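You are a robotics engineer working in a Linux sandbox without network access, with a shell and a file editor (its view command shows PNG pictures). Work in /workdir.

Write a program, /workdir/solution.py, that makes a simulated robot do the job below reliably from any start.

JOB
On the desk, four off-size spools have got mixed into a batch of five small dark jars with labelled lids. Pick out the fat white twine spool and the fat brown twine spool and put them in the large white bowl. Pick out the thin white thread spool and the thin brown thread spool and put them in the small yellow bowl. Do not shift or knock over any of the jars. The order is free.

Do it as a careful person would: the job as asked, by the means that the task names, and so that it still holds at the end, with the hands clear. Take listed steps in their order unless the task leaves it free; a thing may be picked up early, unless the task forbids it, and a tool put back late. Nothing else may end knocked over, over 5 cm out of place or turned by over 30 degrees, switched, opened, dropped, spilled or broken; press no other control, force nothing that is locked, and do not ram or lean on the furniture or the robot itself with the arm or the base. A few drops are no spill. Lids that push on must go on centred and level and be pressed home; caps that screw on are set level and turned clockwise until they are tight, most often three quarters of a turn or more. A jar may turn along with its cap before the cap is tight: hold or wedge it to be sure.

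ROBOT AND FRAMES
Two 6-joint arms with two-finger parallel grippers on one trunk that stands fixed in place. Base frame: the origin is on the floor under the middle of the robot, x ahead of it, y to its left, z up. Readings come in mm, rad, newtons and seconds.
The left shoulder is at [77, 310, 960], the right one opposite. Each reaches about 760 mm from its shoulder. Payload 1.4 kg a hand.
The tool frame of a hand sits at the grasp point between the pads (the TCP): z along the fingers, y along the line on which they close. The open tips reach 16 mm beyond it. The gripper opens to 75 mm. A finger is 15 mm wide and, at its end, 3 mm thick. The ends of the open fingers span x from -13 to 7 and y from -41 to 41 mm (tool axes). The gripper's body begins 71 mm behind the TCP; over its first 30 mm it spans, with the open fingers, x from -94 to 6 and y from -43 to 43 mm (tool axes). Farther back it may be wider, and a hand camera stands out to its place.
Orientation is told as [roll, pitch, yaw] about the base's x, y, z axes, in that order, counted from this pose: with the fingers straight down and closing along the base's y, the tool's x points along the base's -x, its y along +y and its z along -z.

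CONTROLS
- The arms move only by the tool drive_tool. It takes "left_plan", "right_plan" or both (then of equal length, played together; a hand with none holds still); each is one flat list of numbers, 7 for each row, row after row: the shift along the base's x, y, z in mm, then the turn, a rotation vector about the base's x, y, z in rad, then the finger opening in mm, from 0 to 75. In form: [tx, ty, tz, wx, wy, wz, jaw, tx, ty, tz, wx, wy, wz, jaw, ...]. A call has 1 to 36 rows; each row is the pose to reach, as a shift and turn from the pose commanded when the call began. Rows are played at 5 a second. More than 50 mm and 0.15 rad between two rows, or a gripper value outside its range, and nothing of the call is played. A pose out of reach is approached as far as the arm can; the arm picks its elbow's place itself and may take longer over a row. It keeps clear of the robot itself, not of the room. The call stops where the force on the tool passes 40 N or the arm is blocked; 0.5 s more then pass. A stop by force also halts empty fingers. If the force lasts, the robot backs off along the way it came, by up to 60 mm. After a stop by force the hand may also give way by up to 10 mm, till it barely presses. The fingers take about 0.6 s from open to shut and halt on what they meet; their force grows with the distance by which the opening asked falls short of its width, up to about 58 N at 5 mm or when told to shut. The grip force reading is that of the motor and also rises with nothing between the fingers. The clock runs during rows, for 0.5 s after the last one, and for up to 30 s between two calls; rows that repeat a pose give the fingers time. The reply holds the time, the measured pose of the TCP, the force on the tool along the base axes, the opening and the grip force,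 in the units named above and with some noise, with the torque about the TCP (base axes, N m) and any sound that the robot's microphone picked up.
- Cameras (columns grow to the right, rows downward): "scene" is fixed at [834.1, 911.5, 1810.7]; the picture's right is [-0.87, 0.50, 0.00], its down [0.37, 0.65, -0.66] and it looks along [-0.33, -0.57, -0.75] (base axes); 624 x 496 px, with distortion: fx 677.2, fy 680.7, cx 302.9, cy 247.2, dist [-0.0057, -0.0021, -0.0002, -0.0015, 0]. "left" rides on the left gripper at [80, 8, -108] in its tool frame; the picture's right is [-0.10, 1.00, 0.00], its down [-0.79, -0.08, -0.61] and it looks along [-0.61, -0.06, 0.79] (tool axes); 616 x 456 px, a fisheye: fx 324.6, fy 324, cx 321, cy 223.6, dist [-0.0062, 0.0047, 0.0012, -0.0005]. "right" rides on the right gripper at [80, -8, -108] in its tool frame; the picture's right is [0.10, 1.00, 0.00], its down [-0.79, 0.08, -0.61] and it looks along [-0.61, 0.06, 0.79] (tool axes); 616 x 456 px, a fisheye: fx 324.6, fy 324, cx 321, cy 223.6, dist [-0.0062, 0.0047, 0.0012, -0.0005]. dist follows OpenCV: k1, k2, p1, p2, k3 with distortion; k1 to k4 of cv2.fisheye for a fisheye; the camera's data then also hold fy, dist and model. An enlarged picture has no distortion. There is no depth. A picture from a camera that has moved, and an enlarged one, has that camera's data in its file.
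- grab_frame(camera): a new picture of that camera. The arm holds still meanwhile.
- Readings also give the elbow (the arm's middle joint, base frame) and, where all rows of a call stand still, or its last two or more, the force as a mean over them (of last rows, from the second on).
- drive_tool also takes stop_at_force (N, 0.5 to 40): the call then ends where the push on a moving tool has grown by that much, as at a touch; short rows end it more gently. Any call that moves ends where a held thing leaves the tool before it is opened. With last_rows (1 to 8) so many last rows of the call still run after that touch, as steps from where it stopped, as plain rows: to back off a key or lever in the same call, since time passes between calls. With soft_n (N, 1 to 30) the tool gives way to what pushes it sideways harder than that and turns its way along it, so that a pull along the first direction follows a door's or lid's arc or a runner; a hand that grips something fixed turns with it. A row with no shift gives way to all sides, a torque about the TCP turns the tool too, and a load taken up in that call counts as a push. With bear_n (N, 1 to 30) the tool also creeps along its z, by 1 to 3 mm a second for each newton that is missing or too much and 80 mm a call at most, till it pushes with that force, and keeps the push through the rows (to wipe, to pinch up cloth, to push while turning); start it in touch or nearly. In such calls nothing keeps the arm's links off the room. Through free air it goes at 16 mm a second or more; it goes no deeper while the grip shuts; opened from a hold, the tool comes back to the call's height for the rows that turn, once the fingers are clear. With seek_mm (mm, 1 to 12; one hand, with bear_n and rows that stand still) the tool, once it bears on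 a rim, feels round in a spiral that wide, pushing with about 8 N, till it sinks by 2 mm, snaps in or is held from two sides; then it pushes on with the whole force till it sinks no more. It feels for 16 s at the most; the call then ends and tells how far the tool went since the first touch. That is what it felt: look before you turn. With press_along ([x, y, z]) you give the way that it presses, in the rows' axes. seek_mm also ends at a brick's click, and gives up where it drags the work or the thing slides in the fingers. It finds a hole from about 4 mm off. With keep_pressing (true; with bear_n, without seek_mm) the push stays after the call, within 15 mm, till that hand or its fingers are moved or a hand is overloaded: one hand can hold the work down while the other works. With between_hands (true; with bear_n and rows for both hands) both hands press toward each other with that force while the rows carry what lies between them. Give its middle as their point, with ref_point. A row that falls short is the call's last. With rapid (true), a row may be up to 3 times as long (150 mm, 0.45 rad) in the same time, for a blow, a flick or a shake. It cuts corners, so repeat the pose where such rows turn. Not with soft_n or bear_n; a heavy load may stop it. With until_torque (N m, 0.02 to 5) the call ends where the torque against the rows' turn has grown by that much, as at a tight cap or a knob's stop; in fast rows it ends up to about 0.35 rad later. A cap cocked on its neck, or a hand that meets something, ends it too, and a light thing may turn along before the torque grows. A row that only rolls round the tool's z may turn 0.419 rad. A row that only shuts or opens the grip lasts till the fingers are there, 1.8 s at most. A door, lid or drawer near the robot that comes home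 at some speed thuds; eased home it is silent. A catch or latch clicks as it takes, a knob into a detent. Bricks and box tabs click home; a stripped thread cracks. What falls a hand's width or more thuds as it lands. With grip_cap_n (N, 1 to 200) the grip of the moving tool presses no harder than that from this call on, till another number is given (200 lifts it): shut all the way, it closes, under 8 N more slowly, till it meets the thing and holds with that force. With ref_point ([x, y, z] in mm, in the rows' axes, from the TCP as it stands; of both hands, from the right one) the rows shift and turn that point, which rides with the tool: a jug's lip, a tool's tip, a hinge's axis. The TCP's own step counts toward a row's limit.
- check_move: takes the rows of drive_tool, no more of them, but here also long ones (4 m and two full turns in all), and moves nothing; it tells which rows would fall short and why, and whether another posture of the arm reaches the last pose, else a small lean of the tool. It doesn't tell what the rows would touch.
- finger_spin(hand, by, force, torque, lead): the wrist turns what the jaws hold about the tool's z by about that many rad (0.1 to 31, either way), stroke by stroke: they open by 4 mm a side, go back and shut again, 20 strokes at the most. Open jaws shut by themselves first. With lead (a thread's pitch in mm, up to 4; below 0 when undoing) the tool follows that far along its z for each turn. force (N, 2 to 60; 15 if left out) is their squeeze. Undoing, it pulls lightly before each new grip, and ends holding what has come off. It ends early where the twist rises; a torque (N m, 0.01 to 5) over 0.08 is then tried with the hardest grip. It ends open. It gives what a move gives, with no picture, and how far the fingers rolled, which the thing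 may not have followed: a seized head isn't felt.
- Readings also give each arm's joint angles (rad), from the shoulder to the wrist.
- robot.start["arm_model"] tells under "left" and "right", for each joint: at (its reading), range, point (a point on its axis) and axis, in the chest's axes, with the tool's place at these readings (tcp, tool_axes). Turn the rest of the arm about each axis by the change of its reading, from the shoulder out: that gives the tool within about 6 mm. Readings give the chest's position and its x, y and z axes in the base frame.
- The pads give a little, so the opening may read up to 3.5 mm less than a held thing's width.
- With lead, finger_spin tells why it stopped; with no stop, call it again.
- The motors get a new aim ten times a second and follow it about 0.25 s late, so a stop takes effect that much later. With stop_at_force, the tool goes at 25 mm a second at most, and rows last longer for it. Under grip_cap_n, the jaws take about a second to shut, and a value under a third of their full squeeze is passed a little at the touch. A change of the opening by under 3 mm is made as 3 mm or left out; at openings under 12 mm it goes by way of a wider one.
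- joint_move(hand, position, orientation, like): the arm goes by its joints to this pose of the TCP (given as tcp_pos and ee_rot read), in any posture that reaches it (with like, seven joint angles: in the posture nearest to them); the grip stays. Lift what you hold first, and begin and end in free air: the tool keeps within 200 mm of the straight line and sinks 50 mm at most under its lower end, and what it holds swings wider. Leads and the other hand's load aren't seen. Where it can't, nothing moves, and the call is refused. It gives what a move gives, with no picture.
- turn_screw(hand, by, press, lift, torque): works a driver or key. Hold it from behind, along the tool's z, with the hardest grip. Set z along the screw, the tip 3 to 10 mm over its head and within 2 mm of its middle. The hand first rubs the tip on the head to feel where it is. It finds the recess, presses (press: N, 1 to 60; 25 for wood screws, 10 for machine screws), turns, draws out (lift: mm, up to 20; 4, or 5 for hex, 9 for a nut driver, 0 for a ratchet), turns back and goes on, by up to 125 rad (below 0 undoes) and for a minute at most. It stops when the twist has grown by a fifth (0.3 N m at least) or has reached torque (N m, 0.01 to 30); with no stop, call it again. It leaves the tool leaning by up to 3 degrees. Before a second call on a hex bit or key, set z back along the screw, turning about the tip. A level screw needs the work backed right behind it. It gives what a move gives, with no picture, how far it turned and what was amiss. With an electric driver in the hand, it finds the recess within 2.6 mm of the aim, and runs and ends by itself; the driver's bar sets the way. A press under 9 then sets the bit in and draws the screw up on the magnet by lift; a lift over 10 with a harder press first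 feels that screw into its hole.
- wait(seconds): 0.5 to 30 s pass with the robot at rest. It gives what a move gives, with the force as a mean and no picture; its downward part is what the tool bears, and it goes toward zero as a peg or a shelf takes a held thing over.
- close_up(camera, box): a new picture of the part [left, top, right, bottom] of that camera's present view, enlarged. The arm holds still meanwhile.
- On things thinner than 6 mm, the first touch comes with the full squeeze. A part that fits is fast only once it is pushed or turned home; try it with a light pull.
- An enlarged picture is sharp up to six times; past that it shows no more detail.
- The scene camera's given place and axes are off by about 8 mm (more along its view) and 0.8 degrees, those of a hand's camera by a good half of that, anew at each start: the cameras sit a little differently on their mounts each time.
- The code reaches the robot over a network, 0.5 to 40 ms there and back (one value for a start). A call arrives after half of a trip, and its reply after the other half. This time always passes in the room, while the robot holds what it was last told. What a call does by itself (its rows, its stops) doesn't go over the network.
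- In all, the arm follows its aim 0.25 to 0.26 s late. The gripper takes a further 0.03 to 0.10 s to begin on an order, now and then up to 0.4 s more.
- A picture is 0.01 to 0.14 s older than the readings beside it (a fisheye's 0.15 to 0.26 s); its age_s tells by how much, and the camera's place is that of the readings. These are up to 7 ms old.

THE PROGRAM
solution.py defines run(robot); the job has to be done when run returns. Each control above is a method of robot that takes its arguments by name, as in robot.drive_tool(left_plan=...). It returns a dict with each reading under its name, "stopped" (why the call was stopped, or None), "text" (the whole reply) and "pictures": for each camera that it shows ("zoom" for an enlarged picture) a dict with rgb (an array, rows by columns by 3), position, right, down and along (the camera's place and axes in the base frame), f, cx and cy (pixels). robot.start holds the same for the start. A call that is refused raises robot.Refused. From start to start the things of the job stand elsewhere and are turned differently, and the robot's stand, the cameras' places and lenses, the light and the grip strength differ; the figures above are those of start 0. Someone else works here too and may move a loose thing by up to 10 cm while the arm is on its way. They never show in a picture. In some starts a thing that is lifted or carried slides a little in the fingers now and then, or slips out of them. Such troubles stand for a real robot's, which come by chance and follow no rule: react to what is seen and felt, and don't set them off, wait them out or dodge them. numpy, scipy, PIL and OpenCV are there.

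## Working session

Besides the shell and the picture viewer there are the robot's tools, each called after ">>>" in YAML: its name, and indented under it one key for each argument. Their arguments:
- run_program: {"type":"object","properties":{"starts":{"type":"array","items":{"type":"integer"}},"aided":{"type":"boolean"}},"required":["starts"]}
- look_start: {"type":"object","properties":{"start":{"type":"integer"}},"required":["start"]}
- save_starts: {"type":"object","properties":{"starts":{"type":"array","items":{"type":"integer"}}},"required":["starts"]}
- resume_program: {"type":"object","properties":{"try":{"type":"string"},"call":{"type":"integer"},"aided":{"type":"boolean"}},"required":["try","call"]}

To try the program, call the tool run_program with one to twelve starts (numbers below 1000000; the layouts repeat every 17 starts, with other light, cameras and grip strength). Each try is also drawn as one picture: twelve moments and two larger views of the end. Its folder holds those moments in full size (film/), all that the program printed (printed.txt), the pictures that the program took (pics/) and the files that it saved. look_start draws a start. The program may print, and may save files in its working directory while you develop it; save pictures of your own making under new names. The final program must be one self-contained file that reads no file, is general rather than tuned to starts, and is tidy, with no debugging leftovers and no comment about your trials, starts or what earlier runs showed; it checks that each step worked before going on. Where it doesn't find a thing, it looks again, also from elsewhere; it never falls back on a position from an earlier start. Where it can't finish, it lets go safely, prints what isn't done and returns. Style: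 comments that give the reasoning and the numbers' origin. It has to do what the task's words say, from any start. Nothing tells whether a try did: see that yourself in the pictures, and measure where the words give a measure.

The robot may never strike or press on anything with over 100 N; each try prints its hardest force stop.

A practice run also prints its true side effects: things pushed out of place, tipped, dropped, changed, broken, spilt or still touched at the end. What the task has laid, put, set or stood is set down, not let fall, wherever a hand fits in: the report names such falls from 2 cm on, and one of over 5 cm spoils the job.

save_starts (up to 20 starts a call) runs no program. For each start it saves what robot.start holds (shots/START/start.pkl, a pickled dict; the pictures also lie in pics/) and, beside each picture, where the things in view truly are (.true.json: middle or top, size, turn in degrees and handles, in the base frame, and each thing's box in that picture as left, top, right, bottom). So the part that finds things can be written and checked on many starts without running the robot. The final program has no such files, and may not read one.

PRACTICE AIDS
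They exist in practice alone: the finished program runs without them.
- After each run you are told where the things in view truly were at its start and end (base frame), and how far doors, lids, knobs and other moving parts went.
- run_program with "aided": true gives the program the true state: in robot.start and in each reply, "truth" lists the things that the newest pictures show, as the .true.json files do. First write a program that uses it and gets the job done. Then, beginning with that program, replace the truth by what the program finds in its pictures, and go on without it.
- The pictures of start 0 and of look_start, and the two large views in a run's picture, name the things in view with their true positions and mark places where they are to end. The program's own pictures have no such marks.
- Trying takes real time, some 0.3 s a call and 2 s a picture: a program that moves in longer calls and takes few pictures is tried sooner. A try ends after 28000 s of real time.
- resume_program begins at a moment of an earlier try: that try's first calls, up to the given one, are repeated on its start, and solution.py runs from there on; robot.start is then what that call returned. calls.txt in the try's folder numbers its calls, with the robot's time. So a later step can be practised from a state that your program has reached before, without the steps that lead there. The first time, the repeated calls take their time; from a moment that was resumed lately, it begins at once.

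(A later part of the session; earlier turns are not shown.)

```bash
cd /workdir; python3 -c "
import json,pickle
for i in range(8,17):
    s=pickle.load(open(f'shots/{i}/start.pkl','rb'))
    print(i,'L',s['left_tcp_pos'],'R',s['right_tcp_pos'],'chest',s['chest position'],'cam',s['pictures']['scene']['position'],s['pictures']['scene']['f'],s['pictures']['left']['f'])
    T={}
    for c in ['scene','left','right']:
        for t in json.load(open(f'shots/{i}/pics/000_{c}.true.json'))['things']:
            T[(t['name'],tuple(t.get('centre',[0])))]=t
    for k in sorted(T):
        t=T[k]
        if 'folder' in t['name'] and t.get('foot_top_z',[0,0])[1]!=791: continue
        if 'size' in t: print('    ',t['name'],t['centre'],t['size'],t['foot_top_z'],t['yaw'])
        else: print('    ',t)
"
```

```text
8 L [259.4, 82.4, 1003.0] R [339.5, -254.2, 1003.2] chest [-0.1, 0.2, 959.9] cam [ 878.   489.9 1594.2] 555.4 324.6
     bowl [500.0, 257.0, 786.0] [190.0, 185.0, 52.0] [760.0, 812.0] 48.0
     {'name': 'floor lamp power button', 'centre': [564.0, -610.0, 985.0], 'handles': [[561.0, -610.0, 985.0]], 'moves': 'slides', 'axis': [1.0, 0.0, 0.0], 'now': -0.0, 'shut_open': [0.0, 2.0], 'box': [12, 335, 27, 352]}
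     glazed bowl [525.0, -343.0, 786.0] [120.0, 117.0, 51.0] [760.0, 811.0] 14.0
     pocket folder [635.0, -75.0, 788.0] [235.0, 310.0, 6.0] [785.0, 791.0] -83.0
     sequin jar [610.0, 15.0, 816.0] [41.0, 39.0, 51.0] [791.0, 842.0] 0.0
     sequin jar [660.0, -170.0, 816.0] [41.0, 39.0, 51.0] [791.0, 842.0] 0.0
     sequin jar [727.0, -150.0, 816.0] [41.0, 39.0, 51.0] [791.0, 842.0] -30.0
     tab box [700.0, -295.0, 787.0] [85.0, 45.0, 55.0] [760.0, 815.0] -80.0
     thread spool [517.0, -181.0, 817.0] [27.0, 27.0, 52.0] [791.0, 843.0] -59.0
     thread spool [591.0, -133.0, 817.0] [27.0, 27.0, 52.0] [791.0, 843.0] 22.0
     twine spool [501.0, 10.0, 822.0] [48.0, 48.0, 62.0] [791.0, 853.0] 0.0
     twine spool [515.0, -94.0, 822.0] [48.0, 48.0, 62.0] [791.0, 853.0] -130.0
9 L [273.8, 445.5, 1000.6] R [292.1, -162.6, 1028.8] chest [-0.0, 0.0, 960.1] cam [ 992.8  203.3 1613.8] 677.2 324.6
     bowl [485.0, 244.0, 786.0] [190.0, 185.0, 52.0] [760.0, 812.0] 3.0
     glazed bowl [525.0, -287.0, 786.0] [120.0, 117.0, 51.0] [760.0, 811.0] 46.0
     pocket folder [635.0, -25.0, 788.0] [235.0, 310.0, 6.0] [785.0, 791.0] -83.0
     sequin jar [587.0, -51.0, 816.0] [41.0, 39.0, 51.0] [791.0, 842.0] 14.0
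     sequin jar [610.0, 65.0, 816.0] [41.0, 39.0, 51.0] [791.0, 842.0] 0.0
     sequin jar [660.0, -120.0, 816.0] [41.0, 39.0, 51.0] [791.0, 842.0] 0.0
     thread spool [517.0, -107.0, 817.0] [27.0, 27.0, 52.0] [791.0, 843.0] 122.0
     thread spool [571.0, -129.0, 817.0] [27.0, 27.0, 52.0] [791.0, 843.0] 111.0
     twine spool [501.0, 60.0, 822.0] [48.0, 48.0, 62.0] [791.0, 853.0] 0.0
     twine spool [512.0, -24.0, 822.0] [48.0, 48.0, 62.0] [791.0, 853.0] 123.0
10 L [288.4, 424.8, 1001.7] R [282.9, -176.8, 1002.9] chest [-0.1, 0.1, 959.9] cam [ 865.7  572.1 1603.9] 531.5 324.6
     bowl [650.0, 213.0, 786.0] [190.0, 185.0, 52.0] [760.0, 812.0] 43.0
     glazed bowl [481.0, -362.0, 786.0] [120.0, 117.0, 51.0] [760.0, 811.0] 88.0
     pocket folder [635.0, -75.0, 788.0] [235.0, 310.0, 6.0] [785.0, 791.0] -83.0
     sequin jar [600.0, -104.0, 816.0] [41.0, 39.0, 51.0] [791.0, 842.0] -64.0
     sequin jar [610.0, 15.0, 816.0] [41.0, 39.0, 51.0] [791.0, 842.0] 0.0
     sequin jar [660.0, -170.0, 816.0] [41.0, 39.0, 51.0] [791.0, 842.0] 0.0
     thread spool [509.0, -189.0, 817.0] [27.0, 27.0, 52.0] [791.0, 843.0] 7.0
     thread spool [591.0, -171.0, 817.0] [27.0, 27.0, 52.0] [791.0, 843.0] -39.0
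     twine spool [501.0, 10.0, 822.0] [48.0, 48.0, 62.0] [791.0, 853.0] 0.0
     twine spool [508.0, -82.0, 822.0] [48.0, 48.0, 62.0] [791.0, 853.0] -119.0
11 L [262.6, 77.5, 1003.6] R [289.5, -167.2, 1002.7] chest [-0.0, 0.1, 960.0] cam [ 373.   734.  1411.3] 608.2 324.6
     bowl [483.0, 224.0, 786.0] [190.0, 185.0, 52.0] [760.0, 812.0] 136.0
     glazed bowl [590.0, -355.0, 786.0] [120.0, 117.0, 51.0] [760.0, 811.0] 81.0
     pocket folder [635.0, -75.0, 788.0] [235.0, 310.0, 6.0] [785.0, 791.0] -83.0
     sequin jar [610.0, 15.0, 816.0] [41.0, 39.0, 51.0] [791.0, 842.0] 0.0
     sequin jar [612.0, -42.0, 816.0] [41.0, 39.0, 51.0] [791.0, 842.0] 165.0
     sequin jar [660.0, -170.0, 816.0] [41.0, 39.0, 51.0] [791.0, 842.0] 0.0
     thread spool [551.0, -162.0, 817.0] [27.0, 27.0, 52.0] [791.0, 843.0] -180.0
     thread spool [599.0, -167.0, 817.0] [27.0, 27.0, 52.0] [791.0, 843.0] 22.0
     twine spool [501.0, 10.0, 822.0] [48.0, 48.0, 62.0] [791.0, 853.0] 0.0
     twine spool [502.0, -72.0, 822.0] [48.0, 48.0, 62.0] [791.0, 853.0] 9.0
12 L [257.5, 88.4, 1003.4] R [294.0, -160.3, 1003.4] chest [0.0, 0.1, 960.0] cam [ 900.7  466.8 1513.6] 586.5 324.6
     bead jar [690.0, -80.0, 816.0] [41.0, 39.0, 51.0] [791.0, 842.0] 0.0
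     bowl [554.0, 183.0, 786.0] [190.0, 185.0, 52.0] [760.0, 812.0] -101.0
     glazed bowl [524.0, -359.0, 786.0] [120.0, 117.0, 51.0] [760.0, 811.0] 81.0
     pocket folder [635.0, -75.0, 788.0] [235.0, 310.0, 6.0] [785.0, 791.0] -83.0
     sequin jar [610.0, 15.0, 816.0] [41.0, 39.0, 51.0] [791.0, 842.0] 0.0
     sequin jar [660.0, -170.0, 816.0] [41.0, 39.0, 51.0] [791.0, 842.0] 0.0
     sequin jar [747.0, -51.0, 816.0] [41.0, 39.0, 51.0] [791.0, 842.0] -169.0
     thread spool [512.0, -144.0, 817.0] [27.0, 27.0, 52.0] [791.0, 843.0] 95.0
     thread spool [597.0, -175.0, 817.0] [27.0, 27.0, 52.0] [791.0, 843.0] -161.0
     twine spool [501.0, 10.0, 822.0] [48.0, 48.0, 62.0] [791.0, 853.0] 0.0
     twine spool [604.0, -67.0, 822.0] [48.0, 48.0, 62.0] [791.0, 853.0] -108.0
13 L [251.2, 475.8, 1001.5] R [264.9, -66.8, 1003.3] chest [-0.0, 0.1, 960.0] cam [ 423.9  839.8 1448.5] 669.3 324.6
     bowl [604.0, 333.0, 786.0] [190.0, 185.0, 52.0] [760.0, 812.0] -92.0
     glazed bowl [449.0, -254.0, 786.0] [120.0, 117.0, 51.0] [760.0, 811.0] -94.0
     pocket folder [635.0, 25.0, 788.0] [235.0, 310.0, 6.0] [785.0, 791.0] -83.0
     sequin jar [573.0, 24.0, 816.0] [41.0, 39.0, 51.0] [791.0, 842.0] -17.0
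     sequin jar [610.0, 115.0, 816.0] [41.0, 39.0, 51.0] [791.0, 842.0] 0.0
     sequin jar [660.0, -70.0, 816.0] [41.0, 39.0, 51.0] [791.0, 842.0] 0.0
     thread spool [556.0, -62.0, 817.0] [27.0, 27.0, 52.0] [791.0, 843.0] 122.0
     thread spool [634.0, 46.0, 817.0] [27.0, 27.0, 52.0] [791.0, 843.0] 160.0
     twine spool [501.0, 110.0, 822.0] [48.0, 48.0, 62.0] [791.0, 853.0] 0.0
     twine spool [510.0, 35.0, 822.0] [48.0, 48.0, 62.0] [791.0, 853.0] 0.0
14 L [255.5, 93.4, 1003.4] R [309.9, -124.8, 1003.1] chest [0.1, -0.0, 960.0] cam [ 769.3 -614.6 1497.2] 524.6 324.6
     bowl [517.0, 313.0, 786.0] [190.0, 185.0, 52.0] [760.0, 812.0] 178.0
     glazed bowl [510.0, -306.0, 786.0] [120.0, 117.0, 51.0] [760.0, 811.0] -176.0
     pocket folder [685.0, -25.0, 788.0] [235.0, 310.0, 6.0] [785.0, 791.0] -83.0
     sequin jar [660.0, 65.0, 816.0] [41.0, 39.0, 51.0] [791.0, 842.0] 0.0
     sequin jar [673.0, -22.0, 816.0] [41.0, 39.0, 51.0] [791.0, 842.0] 116.0
     sequin jar [710.0, -120.0, 816.0] [41.0, 39.0, 51.0] [791.0, 842.0] 0.0
     thread spool [576.0, -144.0, 817.0] [27.0, 27.0, 52.0] [791.0, 843.0] 10.0
     thread spool [608.0, -86.0, 817.0] [27.0, 27.0, 52.0] [791.0, 843.0] 97.0
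     twine spool [551.0, 60.0, 822.0] [48.0, 48.0, 62.0] [791.0, 853.0] 0.0
     twine spool [586.0, -18.0, 822.0] [48.0, 48.0, 62.0] [791.0, 853.0] -28.0
15 L [301.8, 139.7, 1003.6] R [295.6, -149.2, 1003.1] chest [-0.1, -0.2, 959.9] cam [ 322.6  652.5 1589.9] 642.3 324.6
     bead jar [690.0, 20.0, 816.0] [41.0, 39.0, 51.0] [791.0, 842.0] 0.0
     bowl [529.0, 323.0, 786.0] [190.0, 185.0, 52.0] [760.0, 812.0] 86.0
     glazed bowl [580.0, -232.0, 786.0] [120.0, 117.0, 51.0] [760.0, 811.0] -98.0
     glitter jar [690.0, 115.0, 816.0] [41.0, 39.0, 51.0] [791.0, 842.0] 0.0
     pocket folder [635.0, 25.0, 788.0] [235.0, 310.0, 6.0] [785.0, 791.0] -83.0
     sequin jar [610.0, 115.0, 816.0] [41.0, 39.0, 51.0] [791.0, 842.0] 0.0
     sequin jar [628.0, 10.0, 816.0] [41.0, 39.0, 51.0] [791.0, 842.0] -8.0
     sequin jar [660.0, -70.0, 816.0] [41.0, 39.0, 51.0] [791.0, 842.0] 0.0
     thread spool [512.0, -84.0, 817.0] [27.0, 27.0, 52.0] [791.0, 843.0] 88.0
     thread spool [591.0, -62.0, 817.0] [27.0, 27.0, 52.0] [791.0, 843.0] -113.0
     twine spool [501.0, 110.0, 822.0] [48.0, 48.0, 62.0] [791.0, 853.0] 0.0
     twine spool [519.0, 8.0, 822.0] [48.0, 48.0, 62.0] [791.0, 853.0] 57.0
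16 L [271.9, 447.7, 1000.0] R [287.0, -170.8, 1003.1] chest [0.0, -0.1, 960.0] cam [1013.2  736.2 1841.8] 677.2 324.6
     bowl [557.0, 266.0, 786.0] [190.0, 185.0, 52.0] [760.0, 812.0] -64.0
     glazed bowl [543.0, -301.0, 786.0] [120.0, 117.0, 51.0] [760.0, 811.0] 33.0
     pocket folder [635.0, -25.0, 788.0] [235.0, 310.0, 6.0] [785.0, 791.0] -83.0
     sequin jar [592.0, 1.0, 816.0] [41.0, 39.0, 51.0] [791.0, 842.0] -60.0
     sequin jar [610.0, 65.0, 816.0] [41.0, 39.0, 51.0] [791.0, 842.0] 0.0
     sequin jar [660.0, -120.0, 816.0] [41.0, 39.0, 51.0] [791.0, 842.0] 0.0
     thread spool [516.0, -95.0, 817.0] [27.0, 27.0, 52.0] [791.0, 843.0] -14.0
     thread spool [598.0, -123.0, 817.0] [27.0, 27.0, 52.0] [791.0, 843.0] 1.0
     twine spool [501.0, 60.0, 822.0] [48.0, 48.0, 62.0] [791.0, 853.0] 0.0
     twine spool [519.0, -22.0, 822.0] [48.0, 48.0, 62.0] [791.0, 853.0] 17.0
```

```bash
cd /workdir; cat > solution.py <<'EOF'
import numpy as np, cv2, pickle
def proj(p,X):
    d=np.asarray(X,float)-p['position']
    z=d@p['along']
    return np.stack([p['cx']+p['f']*(d@p['right'])/z,p['cy']+p.get('fy',p['f'])*(d@p['down'])/z],-1)
def run(robot):
    s=robot.start; p=s['pictures']['scene']
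    print(s['truth'])
    uv=proj(p,[580,-40,820])
    r=robot.close_up(camera='scene',box=[int(uv[0]-110),int(uv[1]-90),int(uv[0]+110),int(uv[1]+90)])
    print(r['text']); print({k:(v.shape if k=='rgb' else v) for k,v in r['pictures']['zoom'].items()}); print(r.keys())
    uv=proj(p,[540,-40,820])
    r=robot.close_up(camera='scene',box=[int(uv[0]-52),int(uv[1]-41),int(uv[0]+52),int(uv[1]+41)])
    print({k:(v.shape if k=='rgb' else v) for k,v in r['pictures']['zoom'].items()})
    uv=proj(p,s['left_tcp_pos'])
    r=robot.close_up(camera='scene',box=[int(uv[0]-130),int(uv[1]-130),int(uv[0]+130),int(uv[1]+80)])
    print({k:(v.shape if k=='rgb' else v) for k,v in r['pictures']['zoom'].items()})
    n=10
    plan=[]
    for i in range(1,n+1):
        a=i/n
        plan+=[200*a,0,-40*a,0,-0.3*a,0,75]
    r=robot.check_move(right_plan=plan); print(r)
    r=robot.drive_tool(right_plan=plan)
    print(r['text']); print(r.keys(), r['pictures'].keys())
    r=robot.grab_frame(camera='right'); print(r['text'])
    print({k:(v.shape if k=='rgb' else v) for k,v in r['pictures']['right'].items()})
    r=robot.close_up(camera='right',box=[200,100,450,300])
    print({k:(v.shape if k=='rgb' else v) for k,v in r['pictures']['zoom'].items()})
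    r=robot.grab_frame(camera='scene')
    print(r['truth'])
EOF
```

```text
(no output)
```

>>> run_program:
  starts: [7]
  aided: true

```text
start 7: the program ran to its end; ended at 3 s after 8 calls; force stops 0; side effects: none; picture: runs/002_start7/film.png
truly, at the start (base frame, mm): twine spool middle [501.0, 10.0, 822.0], turned 0.0 degrees; bowl middle [504.0, 184.0, 786.0], turned 85.0 degrees; twine spool middle [508.0, -87.0, 822.0], turned -132.0 degrees; thread spool middle [538.0, -175.0, 817.0], turned -159.0 degrees; glazed bowl middle [526.0, -361.0, 786.0], turned 62.0 degrees; thread spool middle [587.0, -133.0, 817.0], turned -21.0 degrees; sequin jar middle [588.0, -67.0, 816.0], turned -140.0 degrees; sequin jar middle [610.0, 15.0, 816.0], turned 0.0 degrees; pocket folder middle [630.0, -100.0, 776.0], turned -91.0 degrees; sequin jar middle [660.0, -170.0, 816.0], turned 0.0 degrees; pocket folder middle [635.0, -75.0, 788.0], turned -83.0 degrees; pocket folder middle [640.0, -85.0, 782.0], turned -87.0 degrees; pocket folder middle [640.0, -105.0, 770.0], turned -85.0 degrees; pocket folder middle [645.0, -115.0, 764.0], turned -93.0 degrees
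truly, at the end (base frame, mm): twine spool middle [501.0, 10.0, 822.0], turned 0.0 degrees; bowl middle [504.0, 184.0, 786.0], turned 85.0 degrees; twine spool middle [508.0, -87.0, 822.0], turned -132.0 degrees; thread spool middle [538.0, -175.0, 817.0], turned -159.0 degrees; glazed bowl middle [526.0, -361.0, 786.0], turned 62.0 degrees; thread spool middle [587.0, -133.0, 817.0], turned -21.0 degrees; sequin jar middle [588.0, -67.0, 816.0], turned -140.0 degrees; sequin jar middle [660.0, -170.0, 816.0], turned 0.0 degrees; pocket folder middle [630.0, -100.0, 776.0], turned -91.0 degrees; pocket folder middle [635.0, -75.0, 788.0], turned -83.0 degrees; pocket folder middle [640.0, -85.0, 782.0], turned -87.0 degrees; pocket folder middle [640.0, -105.0, 770.0], turned -85.0 degrees; sequin jar middle [610.0, 15.0, 816.0], turned 0.0 degrees; pocket folder middle [645.0, -115.0, 764.0], turned -93.0 degrees; bead jar middle [690.0, -80.0, 816.0], turned 0.0 degrees; glitter jar middle [690.0, 15.0, 816.0], turned 0.0 degrees
array([ 375.3, -174.3, 1045. ]), 'right': array([-0.0954,  0.9951, -0.0253]), 'down': array([0.5887, 0.0769, 0.8047]), 'along': array([ 0.8027,  0.0619, -0.5932]), 'f': 718.5, 'cx': 296.7, 'cy': 369.5, 'age_s': 0.184, 'rgb': (616, 616, 3)}
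[{'name': 'twine spool', 'centre': [501.0, 10.0, 822.0], 'size': [48.0, 48.0, 62.0], 'yaw': 0.0, 'tilt': 0, 'foot_top_z': [791.0, 853.0]}, {'name': 'bowl', 'centre': [504.0, 184.0, 786.0], 'size': [190.0, 185.0, 52.0], 'yaw': 85.0, 'tilt': 0, 'foot_top_z': [760.0, 812.0]}, {'name': 'twine spool', 'centre': [508.0, -87.0, 822.0], 'size': [48.0, 48.0, 62.0], 'yaw': -132.0, 'tilt': 0, 'foot_top_z': [791.0, 853.0]}, {'name': 'thread spool', 'centre': [538.0, -175.0, 817.0], 'size': [27.0, 27.0, 52.0], 'yaw': -159.0, 'tilt': 0, 'foot_top_z': [791.0, 843.0]}, {'name': 'glazed bowl', 'centre': [526.0, -361.0, 786.0], 'size': [120.0, 117.0, 51.0], 'yaw': 62.0, 'tilt': 0, 'foot_top_z': [760.0, 811.0]}, {'name': 'thread spool', 'centre': [587.0, -133.0, 817.0], 'size': [27.0, 27.0, 52.0], 'yaw': -21.0, 'tilt': 0, 'foot_top_z': [791.0, 843.0]}, {'name': 'sequin jar', 'centre': [588.0, -67.0, 816.0], 'size': [41.0, 39.0, 51.0], 'yaw': -140.0, 'tilt': 0, 'foot_top_z': [791.0, 842.0]}, {'name': 'sequin jar', 'centre': [660.0, -170.0, 816.0], 'size': [41.0, 39.0, 51.0], 'yaw': 0.0, 'tilt': 0, 'foot_top_z': [791.0, 842.0]}, {'name': 'pocket folder', 'centre': [630.0, -100.0, 776.0], 'size': [235.0, 310.0, 7.0], 'yaw': -91.0, 'tilt': 0, 'foot_top_z': [773.0, 780.0]}, {'name': 'pocket folder', 'centre': [635.0, -75.0, 788.0], 'size': [235.0, 310.0, 6.0], 'yaw': -83.0, 'tilt': 0, 'foot_top_z': [785.0, 791.0]}, {'name': 'pocket folder', 'centre': [640.0, -85.0, 782.0], 'size': [235.0, 310.0, 5.0], 'yaw': -87.0, 'tilt': 0, 'foot_top_z': [780.0, 785.0]}, {'name': 'pocket folder', 'centre': [640.0, -105.0, 770.0], 'size': [235.0, 310.0, 5.0], 'yaw': -85.0, 'tilt': 0, 'foot_top_z': [768.0, 773.0]}, {'name': 'sequin jar', 'centre': [610.0, 15.0, 816.0], 'size': [41.0, 39.0, 51.0], 'yaw': 0.0, 'tilt':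 0, 'foot_top_z': [791.0, 842.0]}, {'name': 'pocket folder', 'centre': [645.0, -115.0, 764.0], 'size': [235.0, 310.0, 8.0], 'yaw': -93.0, 'tilt': 0, 'foot_top_z': [760.0, 768.0]}, {'name': 'bead jar', 'centre': [690.0, -80.0, 816.0], 'size': [41.0, 39.0, 51.0], 'yaw': 0.0, 'tilt': 0, 'foot_top_z': [791.0, 842.0]}, {'name': 'glitter jar', 'centre': [690.0, 15.0, 816.0], 'size': [41.0, 39.0, 51.0], 'yaw': 0.0, 'tilt': 0, 'foot_top_z': [791.0, 842.0]}]
```

```bash
cd /workdir; ls -R runs/002_start7 | head -60; cat runs/002_start7/calls.txt | cut -c1-200; tail -n +2 runs/002_start7/printed.txt | cut -c1-900 | head -70
```

```text
runs/002_start7:
calls.txt
film
film.png
pics
printed.txt
solution.py

runs/002_start7/film:
00_0s.png
01_0s.png
02_0s.png
03_3s.png
04_3s.png
05_3s.png
06_3s.png
07_3s.png
08_3s.png
09_3s.png
10_3s.png
11_3s.png

runs/002_start7/pics:
000_left.json
000_left.png
000_right.json
000_right.png
000_scene.json
000_scene.png
001_zoom.json
001_zoom.png
002_zoom.json
002_zoom.png
003_zoom.json
003_zoom.png
006_right.json
006_right.png
007_zoom.json
007_zoom.png
008_scene.json
008_scene.png
1 0.1 s close_up
2 0.1 s close_up
3 0.1 s close_up
4 0.2 s check_move
5 2.7 s drive_tool
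6 2.7 s grab_frame
7 2.7 s close_up
8 2.7 s grab_frame
2.77 times; it has an f, cx and cy of its own
{'position': array([ 350.2,  902.1, 1684. ]), 'right': array([-0.9949, -0.1012,  0.    ]), 'down': array([-0.0671,  0.6596, -0.7486]), 'along': array([ 0.0758, -0.7448, -0.663 ]), 'f': 1878.0, 'cx': 505.5, 'cy': 235.0, 'age_s': 0.042, 'rgb': (497, 624, 3)}
dict_keys(['stopped', 'text', '2.77 times; it has an f, cx and cy of its own', 'truth', 'pictures'])
{'position': array([ 350.2,  902.1, 1684. ]), 'right': array([-0.9949, -0.1012,  0.    ]), 'down': array([-0.0671,  0.6596, -0.7486]), 'along': array([ 0.0758, -0.7448, -0.663 ]), 'f': 4065.7, 'cx': 611.5, 'cy': 213.6, 'age_s': 0.072, 'rgb': (497, 624, 3)}
{'position': array([ 350.2,  902.1, 1684. ]), 'right': array([-0.9949, -0.1012,  0.    ]), 'down': array([-0.0671,  0.6596, -0.7486]), 'along': array([ 0.0758, -0.7448, -0.663 ]), 'f': 1606.4, 'cx': 52.3, 'cy': 355.0, 'age_s': 0.035, 'rgb': (497, 624, 3)}
{'stopped': None, 'text': 'every row is in reach', 'every row is in reach': '', 'truth': [{'name': 'twine spool', 'centre': [501.0, 10.0, 822.0], 'size': [48.0, 48.0, 62.0], 'yaw': 0.0, 'tilt': 0, 'foot_top_z': [791.0, 853.0]}, {'name': 'bowl', 'centre': [504.0, 184.0, 786.0], 'size': [190.0, 185.0, 52.0], 'yaw': 85.0, 'tilt': 0, 'foot_top_z': [760.0, 812.0]}, {'name': 'twine spool', 'centre': [508.0, -87.0, 822.0], 'size': [48.0, 48.0, 62.0], 'yaw': -132.0, 'tilt': 0, 'foot_top_z': [791.0, 853.0]}, {'name': 'thread spool', 'centre': [538.0, -175.0, 817.0], 'size': [27.0, 27.0, 52.0], 'yaw': -159.0, 'tilt': 0, 'foot_top_z': [791.0, 843.0]}, {'name': 'glazed bowl', 'centre': [526.0, -361.0, 786.0], 'size': [120.0, 117.0, 51.0], 'yaw': 62.0, 'tilt': 0, 'foot_top_z': [760.0, 811.0]}, {'name': 'thread spool', 'centre': [587.0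, -133.0, 817.0], 'size': [27.0, 27.0, 52.0], 'yaw': -21.0, 'tilt':
t: 2.7
left_tcp_pos: [262.1, 74.4, 1003.7]
left_ee_rot: [-0.012, -0.001, 0.0]
left_force: [-0.6, -0.5, 0.7]
left_moment: [0.0, 0.02, -0.01]
left_gripper_width: 74.9
left_grip_force: 0.0
left_joint angles: [0.738, 0.234, 0.0, 1.47, 1.429, 1.562, 0.737]
left_elbow: [119.9, 244.9, 1217.1]
right_tcp_pos: [481.6, -166.1, 964.1]
right_ee_rot: [0.0, -0.279, 0.003]
right_force: [-7.0, -2.4, -2.2]
right_moment: [0.06, 0.09, -0.01]
right_gripper_width: 74.9
right_grip_force: 0.0
right_joint angles: [0.311, 0.602, 0.0, 1.091, 1.183, 1.655, 0.297]
right_elbow: [221.0, -248.1, 1177.9]
right joints allow a turn about the tool's z of: [1.745, -2.443]
chest position: [-0.1, -0.1, 960.1]
chest axes: [[1.0, 0.0, 0.0], [0.0, 1.0, 0.0], [0.0, 0.0, 1.0]]
dict_keys(['stopped', 'text', 't', 'left_tcp_pos', 'left_ee_rot', 'left_force', 'left_moment', 'left_gripper_width', 'left_grip_force', 'left_joint angles', 'left_elbow', 'right_tcp_pos', 'right_ee_rot', 'right_force', 'right_moment', 'right_gripper_width', 'right_grip_force', 'right_joint angles', 'right_elbow', "right joints allow a turn about the tool's z of", 'chest position', 'chest axes', 'truth', 'pictures']) dict_keys([])
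taken
{'position': array([ 375.3, -174.3, 1045. ]), 'right': array([-0.0954,  0.9951, -0.0253]), 'down': array([0.5887, 0.077 , 0.8047]), 'along': array([ 0.8027,  0.0619, -0.5932]), 'f': 324.6, 'cx': 321.0, 'cy': 223.6, 'fy': 324.0, 'dist': array([-0.0062,  0.0047,  0.0012, -0.0005]), 'model': 'fisheye', 'age_s': 0.164, 'rgb': (456, 616, 3)}
{'position': array([ 375.3, -174.3, 1045. ]), 'right': array([-0.0954,  0.9951, -0.0253]), 'down': array([0.5887, 0.0769, 0.8047]), 'along': array([ 0.8027,  0.0619, -0.5932]), 'f': 718.5, 'cx': 296.7, 'cy': 369.5, 'age_s': 0.184, 'rgb': (616, 616, 3)}
[{'name': 'twine spool', 'centre': [501.0, 10.0, 822.0], 'size': [48.0, 48.0, 62.0], 'yaw': 0.0, 'tilt': 0, 'foot_top_z': [791.0, 853.0]}, {'name': 'bowl', 'centre': [504.0, 184.0, 786.0], 'size': [190.0, 185.0, 52.0], 'yaw': 85.0, 'tilt': 0, 'foot_top_z': [760.0, 812.0]}, {'name': 'twine spool', 'centre': [508.0, -87.0, 822.0], 'size': [48.0, 48.0, 62.0], 'yaw': -132.0, 'tilt': 0, 'foot_top_z': [791.0, 853.0]}, {'name': 'thread spool', 'centre': [538.0, -175.0, 817.0], 'size': [27.0, 27.0, 52.0], 'yaw': -159.0, 'tilt': 0, 'foot_top_z': [791.0, 843.0]}, {'name': 'glazed bowl', 'centre': [526.0, -361.0, 786.0], 'size': [120.0, 117.0, 51.0], 'yaw': 62.0, 'tilt': 0, 'foot_top_z': [760.0, 811.0]}, {'name': 'thread spool', 'centre': [587.0, -133.0, 817.0], 'size': [27.0, 27.0, 52.0], 'yaw': -21.0, 'tilt': 0, 'foot_top_z': [791.0, 843.0]}, {'name': 'sequin jar', 'centre': [588.0, -67.0, 816.0]
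```

View /workdir/runs/002_start7/film.png

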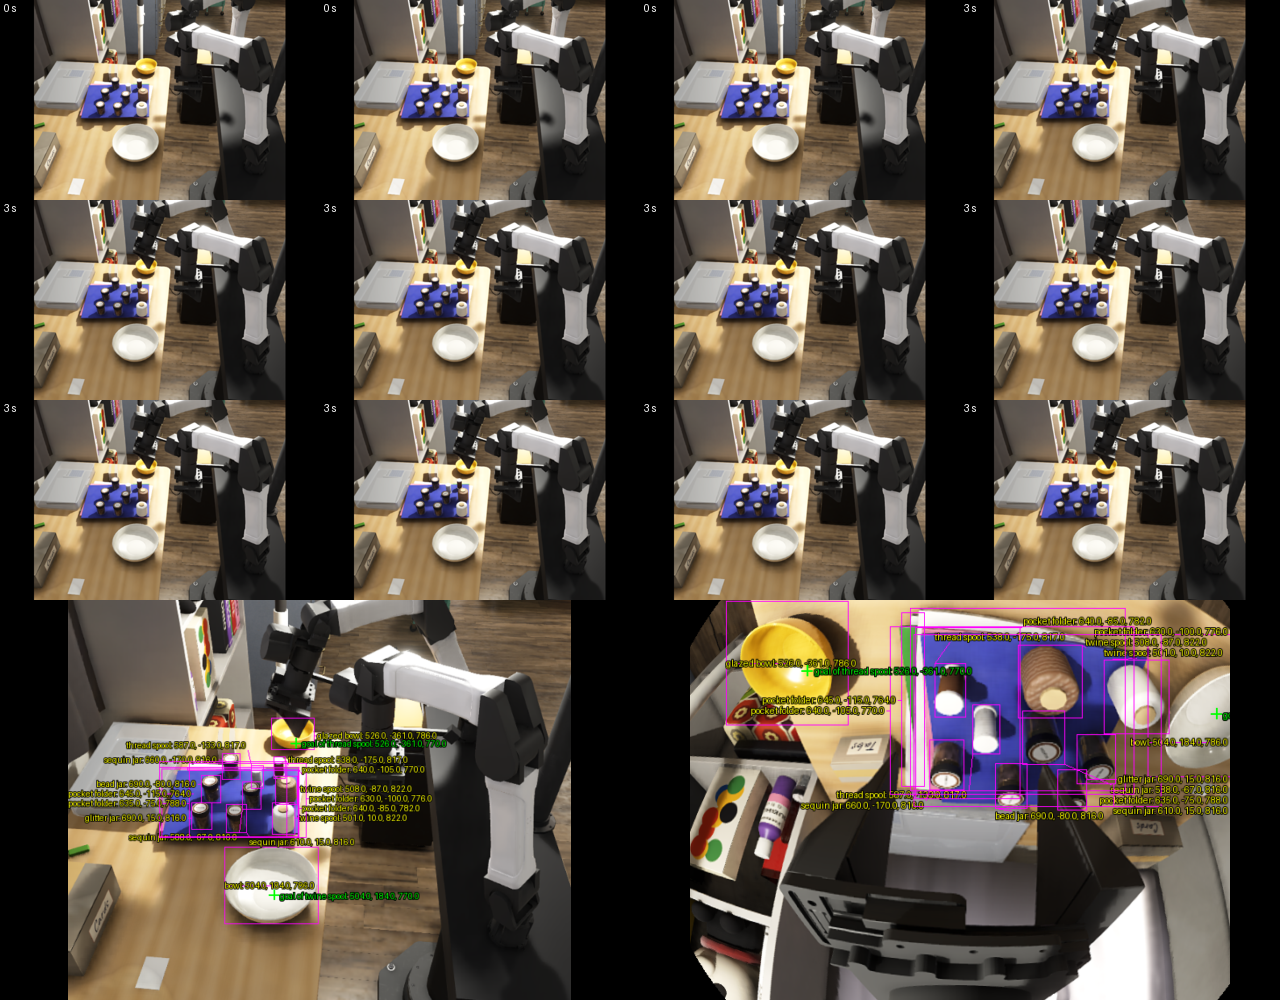

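```bash
cd /workdir; python3 -c "
import cv2, numpy as np
d='runs/002_start7/pics/'
ims=[cv2.imread(d+n+'.png') for n in ['001_zoom','002_zoom','003_zoom','006_right','007_zoom']]
ims.append(cv2.imread('shots/7/pics/000_left.png'))
out=np.zeros((497+616,624*3,3),np.uint8)
for k,i in enumerate(ims):
    y=0 if k<3 else 497; x=(k%3)*624
    out[y:y+i.shape[0],x:x+i.shape[1]]=i
cv2.imwrite('tmp/a.png',out)
"
```

```text
(no output)
```

View /workdir/tmp/a.png

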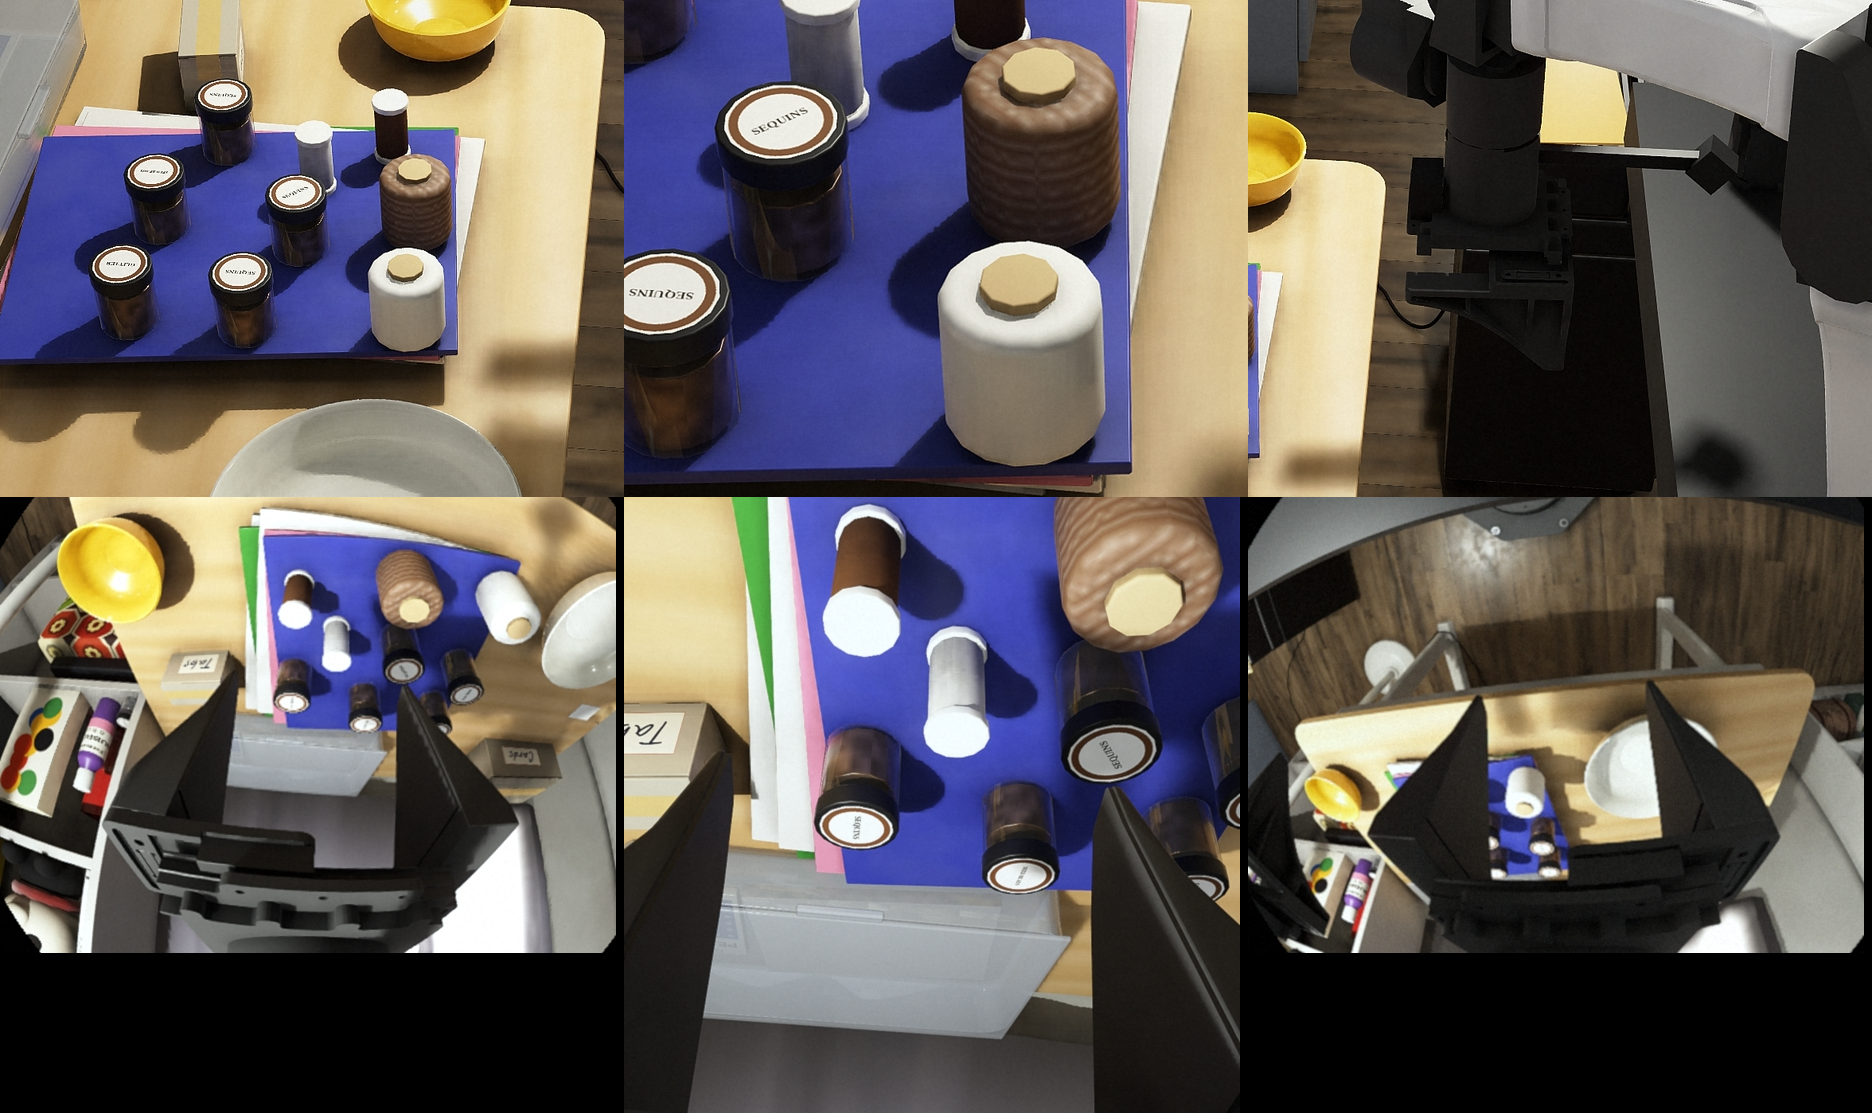

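```bash
cd /workdir; cat > kin.py <<'EOF'
import numpy as np
from scipy.spatial.transform import Rotation as Rot
DOWN=np.diag([-1.,1.,-1.])
def tool_axes(yaw,tilt):
    yaw,tilt=np.broadcast_arrays(yaw,tilt)
    return Rot.from_euler('yz',np.stack([-tilt,yaw],-1)).as_matrix()@DOWN
class Kin:
    def __init__(s,start,side):
        m=start['arm_model'][side]
        C=np.array(start['chest axes']).T; c=np.array(start['chest position'])
        keep=[i for i,(lo,hi) in enumerate(m['range']) if hi>lo]
        s.at=np.array(m['at'])[keep]; s.range=np.array(m['range'])[keep]
        s.point=np.array(m['point'])[keep]@C.T+c
        s.axis=np.array(m['axis'])[keep]@C.T; s.axis/=np.linalg.norm(s.axis,axis=1)[:,None]
        s.tcp=C@m['tcp']+c; s.R=Rot.from_matrix(C@np.array(m['tool_axes']).T).as_matrix()
    def fk(s,q):
        n=len(q); R=np.tile(np.eye(3),(n,1,1)); t=np.zeros((n,3)); ax=[];pt=[]
        for j in range(6):
            ax.append(R@s.axis[j]); pt.append(R@s.point[j]+t)
            R=R@Rot.from_rotvec(np.outer(q[:,j]-s.at[j],s.axis[j])).as_matrix()
            t=pt[-1]-R@s.point[j]
        return R@s.tcp+t,R@s.R,np.stack(ax,1),np.stack(pt,1)
    def ik(s,p,R,margin=0.0):
        q=np.tile(s.at,(len(p),1))
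        for _ in range(40):
            P,Q,ax,pt=s.fk(q)
            e=np.hstack([p-P,200*Rot.from_matrix(R@Q.transpose(0,2,1)).as_rotvec()])
            J=np.concatenate([np.cross(ax,P[:,None]-pt),200*ax],2)
            dq=np.linalg.solve(J@J.transpose(0,2,1)+100*np.eye(6),(J@e[...,None]))[...,0]
            dq*=np.minimum(1,0.3/np.maximum(np.abs(dq).max(1,keepdims=True),1e-9))
            q=np.clip(q+dq,s.range[:,0]+margin,s.range[:,1]-margin)
        return q,np.linalg.norm(e,axis=1)
EOF
python3 -c "
from kin import *
import pickle,time
np.set_printoptions(precision=2,suppress=True,linewidth=200)
s=pickle.load(open('shots/0/start.pkl','rb'))
for side,sg in (('left',1),('right',-1)):
    k=Kin(s,side)
    print(side,(k.point-k.tcp)@k.R)
k=Kin(s,'left')
d=np.arange(380,760,10.)
for z in (800,835,900):
  for dy in (0,30,60):
    for th in (0,15,25,35,45,55):
        p=np.stack([60+d,300+0*d,z+0*d],1); R=tool_axes(np.radians(dy)+0*d,np.radians(th))
        q,e=k.ik(p,R)
        ok=e<1; ok2=ok&(q[:,2]>0.45)
        print(z,'dyaw',dy,'tilt',th,'max',d[ok].max() if ok.any() else None,'with margin',d[ok2].max() if ok2.any() else None,q[ok][-1] if ok.any() else None)
"

```

```text
left [[ 207.97 -153.78   80.93]
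 [ 190.73 -143.23   40.13]
 [ 171.17 -130.42 -222.85]
 [ -43.85    0.21 -240.28]
 [ -77.72   20.49 -166.28]
 [ -43.95    0.03 -130.98]]
right [[ 189.97 -186.03  108.91]
 [ 173.74 -173.01   68.41]
 [ 150.87 -153.11 -193.83]
 [ -43.73    0.37 -240.31]
 [ -75.11   24.44 -166.31]
 [ -44.      0.04 -130.99]]
800 dyaw 0 tilt 0 max 480.0 with margin 480.0 [-0.    1.26  0.54  1.33  1.57  0.  ]
800 dyaw 0 tilt 15 max 550.0 with margin 540.0 [-0.    1.41  0.24  1.23  1.57  0.  ]
800 dyaw 0 tilt 25 max 590.0 with margin 580.0 [-0.    1.33  0.43  0.95  1.57  0.  ]
800 dyaw 0 tilt 35 max 630.0 with margin 630.0 [-0.    1.32  0.5   0.71  1.57  0.  ]
800 dyaw 0 tilt 45 max 670.0 with margin 670.0 [-0.    1.38  0.47  0.51  1.57  0.  ]
800 dyaw 0 tilt 55 max 700.0 with margin 700.0 [-0.    1.37  0.58  0.22  1.57  0.  ]
800 dyaw 30 tilt 0 max 490.0 with margin 480.0 [-0.04  1.34  0.39  1.41  1.57  0.48]
800 dyaw 30 tilt 15 max 540.0 with margin 540.0 [0.   1.25 0.56 1.11 1.7  0.51]
800 dyaw 30 tilt 25 max 580.0 with margin 580.0 [0.03 1.3  0.48 0.98 1.79 0.51]
800 dyaw 30 tilt 35 max 620.0 with margin 610.0 [0.05 1.42 0.3  0.9  1.89 0.49]
800 dyaw 30 tilt 45 max 650.0 with margin 650.0 [0.08 1.35 0.51 0.59 1.98 0.45]
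800 dyaw 30 tilt 55 max 680.0 with margin 680.0 [0.09 1.39 0.53 0.36 2.07 0.39]
800 dyaw 60 tilt 0 max 500.0 with margin 500.0 [-0.07  1.26  0.56  1.33  1.57  0.97]
800 dyaw 60 tilt 15 max 540.0 with margin 530.0 [0.   1.4  0.24 1.36 1.8  1.03]
800 dyaw 60 tilt 25 max 560.0 with margin 550.0 [0.05 1.41 0.24 1.28 1.96 1.05]
800 dyaw 60 tilt 35 max 580.0 with margin 570.0 [0.09 1.43 0.24 1.18 2.12 1.06]
800 dyaw 60 tilt 45 max 590.0 with margin 590.0 [0.14 1.29 0.58 0.91 2.28 1.05]
800 dyaw 60 tilt 55 max 610.0 with margin 610.0 [0.17 1.36 0.51 0.81 2.45 1.  ]
835 dyaw 0 tilt 0 max 470.0 with margin 470.0 [-0.    1.16  0.61  1.37  1.57  0.  ]
835 dyaw 0 tilt 15 max 540.0 with margin 530.0 [-0.    1.25  0.42  1.21  1.57  0.  ]
835 dyaw 0 tilt 25 max 580.0 with margin 580.0 [-0.    1.21  0.54  0.96  1.57  0.  ]
835 dyaw 0 tilt 35 max 630.0 with margin 620.0 [-0.    1.38  0.24  0.91  1.57  0.  ]
835 dyaw 0 tilt 45 max 670.0 with margin 660.0 [-0.    1.42  0.24  0.69  1.57  0.  ]
835 dyaw 0 tilt 55 max 700.0 with margin 700.0 [-0.    1.33  0.53  0.32  1.57  0.  ]
835 dyaw 30 tilt 0 max 480.0 with margin 480.0 [-0.04  1.21  0.51  1.42  1.57  0.48]
835 dyaw 30 tilt 15 max 540.0 with margin 530.0 [0.   1.34 0.24 1.33 1.7  0.51]
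835 dyaw 30 tilt 25 max 570.0 with margin 570.0 [0.03 1.19 0.57 1.01 1.79 0.51]
835 dyaw 30 tilt 35 max 610.0 with margin 610.0 [0.05 1.25 0.5  0.86 1.89 0.49]
835 dyaw 30 tilt 45 max 650.0 with margin 640.0 [0.08 1.38 0.31 0.76 1.98 0.45]
835 dyaw 30 tilt 55 max 680.0 with margin 680.0 [0.09 1.36 0.45 0.47 2.07 0.39]
835 dyaw 60 tilt 0 max 490.0 with margin 490.0 [-0.07  1.15  0.63  1.36  1.57  0.97]
835 dyaw 60 tilt 15 max 530.0 with margin 520.0 [0.   1.25 0.42 1.34 1.8  1.03]
835 dyaw 60 tilt 25 max 550.0 with margin 540.0 [0.05 1.24 0.45 1.24 1.96 1.06]
835 dyaw 60 tilt 35 max 570.0 with margin 560.0 [0.09 1.26 0.45 1.15 2.12 1.06]
835 dyaw 60 tilt 45 max 590.0 with margin 580.0 [0.14 1.3  0.42 1.06 2.28 1.05]
835 dyaw 60 tilt 55 max 610.0 with margin 600.0 [0.17 1.37 0.36 0.95 2.45 1.  ]
900 dyaw 0 tilt 0 max 450.0 with margin 450.0 [-0.    1.02  0.62  1.5   1.57  0.  ]
900 dyaw 0 tilt 15 max 520.0 with margin 510.0 [-0.    1.12  0.42  1.34  1.57  0.  ]
900 dyaw 0 tilt 25 max 560.0 with margin 560.0 [-0.    1.06  0.56  1.09  1.57  0.  ]
900 dyaw 0 tilt 35 max 610.0 with margin 600.0 [-0.    1.17  0.41  0.95  1.57  0.  ]
900 dyaw 0 tilt 45 max 650.0 with margin 650.0 [-0.    1.15  0.52  0.68  1.57  0.  ]
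900 dyaw 0 tilt 55 max 690.0 with margin 690.0 [-0.    1.21  0.52  0.45  1.57  0.  ]
900 dyaw 30 tilt 0 max 450.0 with margin 450.0 [-0.05  0.97  0.71  1.46  1.57  0.48]
900 dyaw 30 tilt 15 max 520.0 with margin 510.0 [0.   1.21 0.24 1.47 1.7  0.51]
900 dyaw 30 tilt 25 max 550.0 with margin 550.0 [0.03 1.05 0.58 1.14 1.79 0.51]
900 dyaw 30 tilt 35 max 590.0 with margin 590.0 [0.06 1.08 0.56 0.97 1.89 0.49]
900 dyaw 30 tilt 45 max 630.0 with margin 630.0 [0.08 1.14 0.53 0.78 1.98 0.45]
900 dyaw 30 tilt 55 max 670.0 with margin 660.0 [0.1  1.26 0.4  0.62 2.07 0.39]
900 dyaw 60 tilt 0 max 470.0 with margin 470.0 [-0.08  1.02  0.63  1.5   1.57  0.97]
900 dyaw 60 tilt 15 max 510.0 with margin 500.0 [0.   1.12 0.41 1.48 1.8  1.03]
900 dyaw 60 tilt 25 max 530.0 with margin 530.0 [0.05 1.11 0.45 1.38 1.96 1.06]
900 dyaw 60 tilt 35 max 550.0 with margin 550.0 [0.1  1.11 0.49 1.27 2.12 1.07]
900 dyaw 60 tilt 45 max 570.0 with margin 570.0 [0.14 1.12 0.52 1.15 2.29 1.05]
900 dyaw 60 tilt 55 max 590.0 with margin 590.0 [0.18 1.14 0.55 0.99 2.45 1.01]
```

```bash
cd /workdir; cat kin.py > solution.py; cat >> solution.py <<'EOF'
import cv2, pickle
def proj(p,X):
    d=np.asarray(X,float)-p['position']
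    z=d@p['along']
    return np.stack([p['cx']+p['f']*(d@p['right'])/z,p['cy']+p.get('fy',p['f'])*(d@p['down'])/z],-1)
class Arm:
    def __init__(s,robot,side):
        s.robot=robot; s.side=side; s.k=Kin(robot.start,side); s.read(robot.start); s.jaw=75
    def read(s,r):
        s.r=r; s.p=np.array(r[s.side+'_tcp_pos']); s.R=Rot.from_euler('xyz',r[s.side+'_ee_rot']).as_matrix()@DOWN
    def go(s,p,R,jaw=None,step=30):
        if jaw is not None: s.jaw=jaw
        d=np.array(p)-s.p; w=Rot.from_matrix(R@s.R.T).as_rotvec()
        n=int(max(1,np.ceil(np.linalg.norm(d)/step),np.ceil(np.linalg.norm(w)/0.1)))
        plan=[float(v) for i in range(1,n+1) for v in [*(d*i/n),*(w*i/n),s.jaw]]
        r=s.robot.drive_tool(**{s.side+'_plan':plan}); s.read(r)
        print(s.side,'go',np.round(p),'err',np.round(s.p-p,1),np.round(np.degrees(Rot.from_matrix(s.R@R.T).as_rotvec()),1),r[s.side+'_force'],r['stopped'],r['t'])
log=[]
def keep(r,cam,tag,arm=None):
    log.append(dict(tag=tag,cam=cam,pic=list(r['pictures'].values())[0],truth=r['truth'],read={k:v for k,v in arm.r.items() if k not in('pictures','truth','text')} if arm else None))
def zoom(robot,c,half,tag):
    p=robot.start['pictures']['scene']
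    pts=np.array(c)+np.array([[a*half[0],b*half[1],z] for a in(-1,1) for b in (-1,1) for z in (-30,35)])
    uv=proj(p,pts); lo=np.maximum(uv.min(0),0); hi=np.minimum(uv.max(0),[624,496])
    keep(robot.close_up(camera='scene',box=[int(v) for v in [*lo,*hi]]),'scene',tag)
def run(robot):
    T=robot.start['truth']
    A={s:Arm(robot,s) for s in('left','right')}
    tw=[np.array(t['centre']) for t in T if t['name']=='twine spool']; th=[np.array(t['centre']) for t in T if t['name']=='thread spool']
    B={'left':[np.array(t['centre']) for t in T if t['name']=='bowl'][0],'right':[np.array(t['centre']) for t in T if t['name']=='glazed bowl'][0]}
    mid=tw[0]+[110,-85,0]
    park=lambda a,sg:a.go([230,sg*480,1010],tool_axes(sg*0.8,0.),75)
    park(A['left'],1); park(A['right'],-1)
    keep(robot.grab_frame(camera='scene'),'scene','full')
    zoom(robot,mid,(150,130),'mat')
    for side,sg,S in(('left',1,tw),('right',-1,th)):
        a=A[side]; base=np.array([60,sg*300,0])
        def at(c,back,z,tilt,jaw=75,dy=0):
            v=(c-base)[:2]; yaw=np.arctan2(v[1],v[0]); u=v/np.linalg.norm(v)
            a.go([*(c[:2]-back*u),z],tool_axes(yaw+dy,np.radians(tilt)),jaw)
            a.read(robot.wait(seconds=0.5))
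        at(mid,100,980,15); keep(robot.grab_frame(camera=side),side,'survey',a)
        for c in S:
            d=np.linalg.norm((c-base)[:2]); tilt=max(25,(d-600)/4.2+37)
            at(c,0,930,tilt+3); keep(robot.grab_frame(camera=side),side,'high',a)
            at(c,0,888,tilt,75 if side=='left' else 48); keep(robot.grab_frame(camera=side),side,'low',a)
            at(c,0,920,tilt+3)
        c=B[side]; d=np.linalg.norm((c-base)[:2]); tilt=max(25,(d-600)/4.2+37)
        at(c,0,900,tilt); keep(robot.grab_frame(camera=side),side,'bowl',a)
        at(c,100,960,tilt)
        park(a,sg)
        zoom(robot,B[side],(100,100),'bowl')
    pickle.dump(dict(log=log,start={k:v for k,v in robot.start.items() if k!='pictures'}),open('log.pkl','wb'))
EOF
```

```text
(no output)
```

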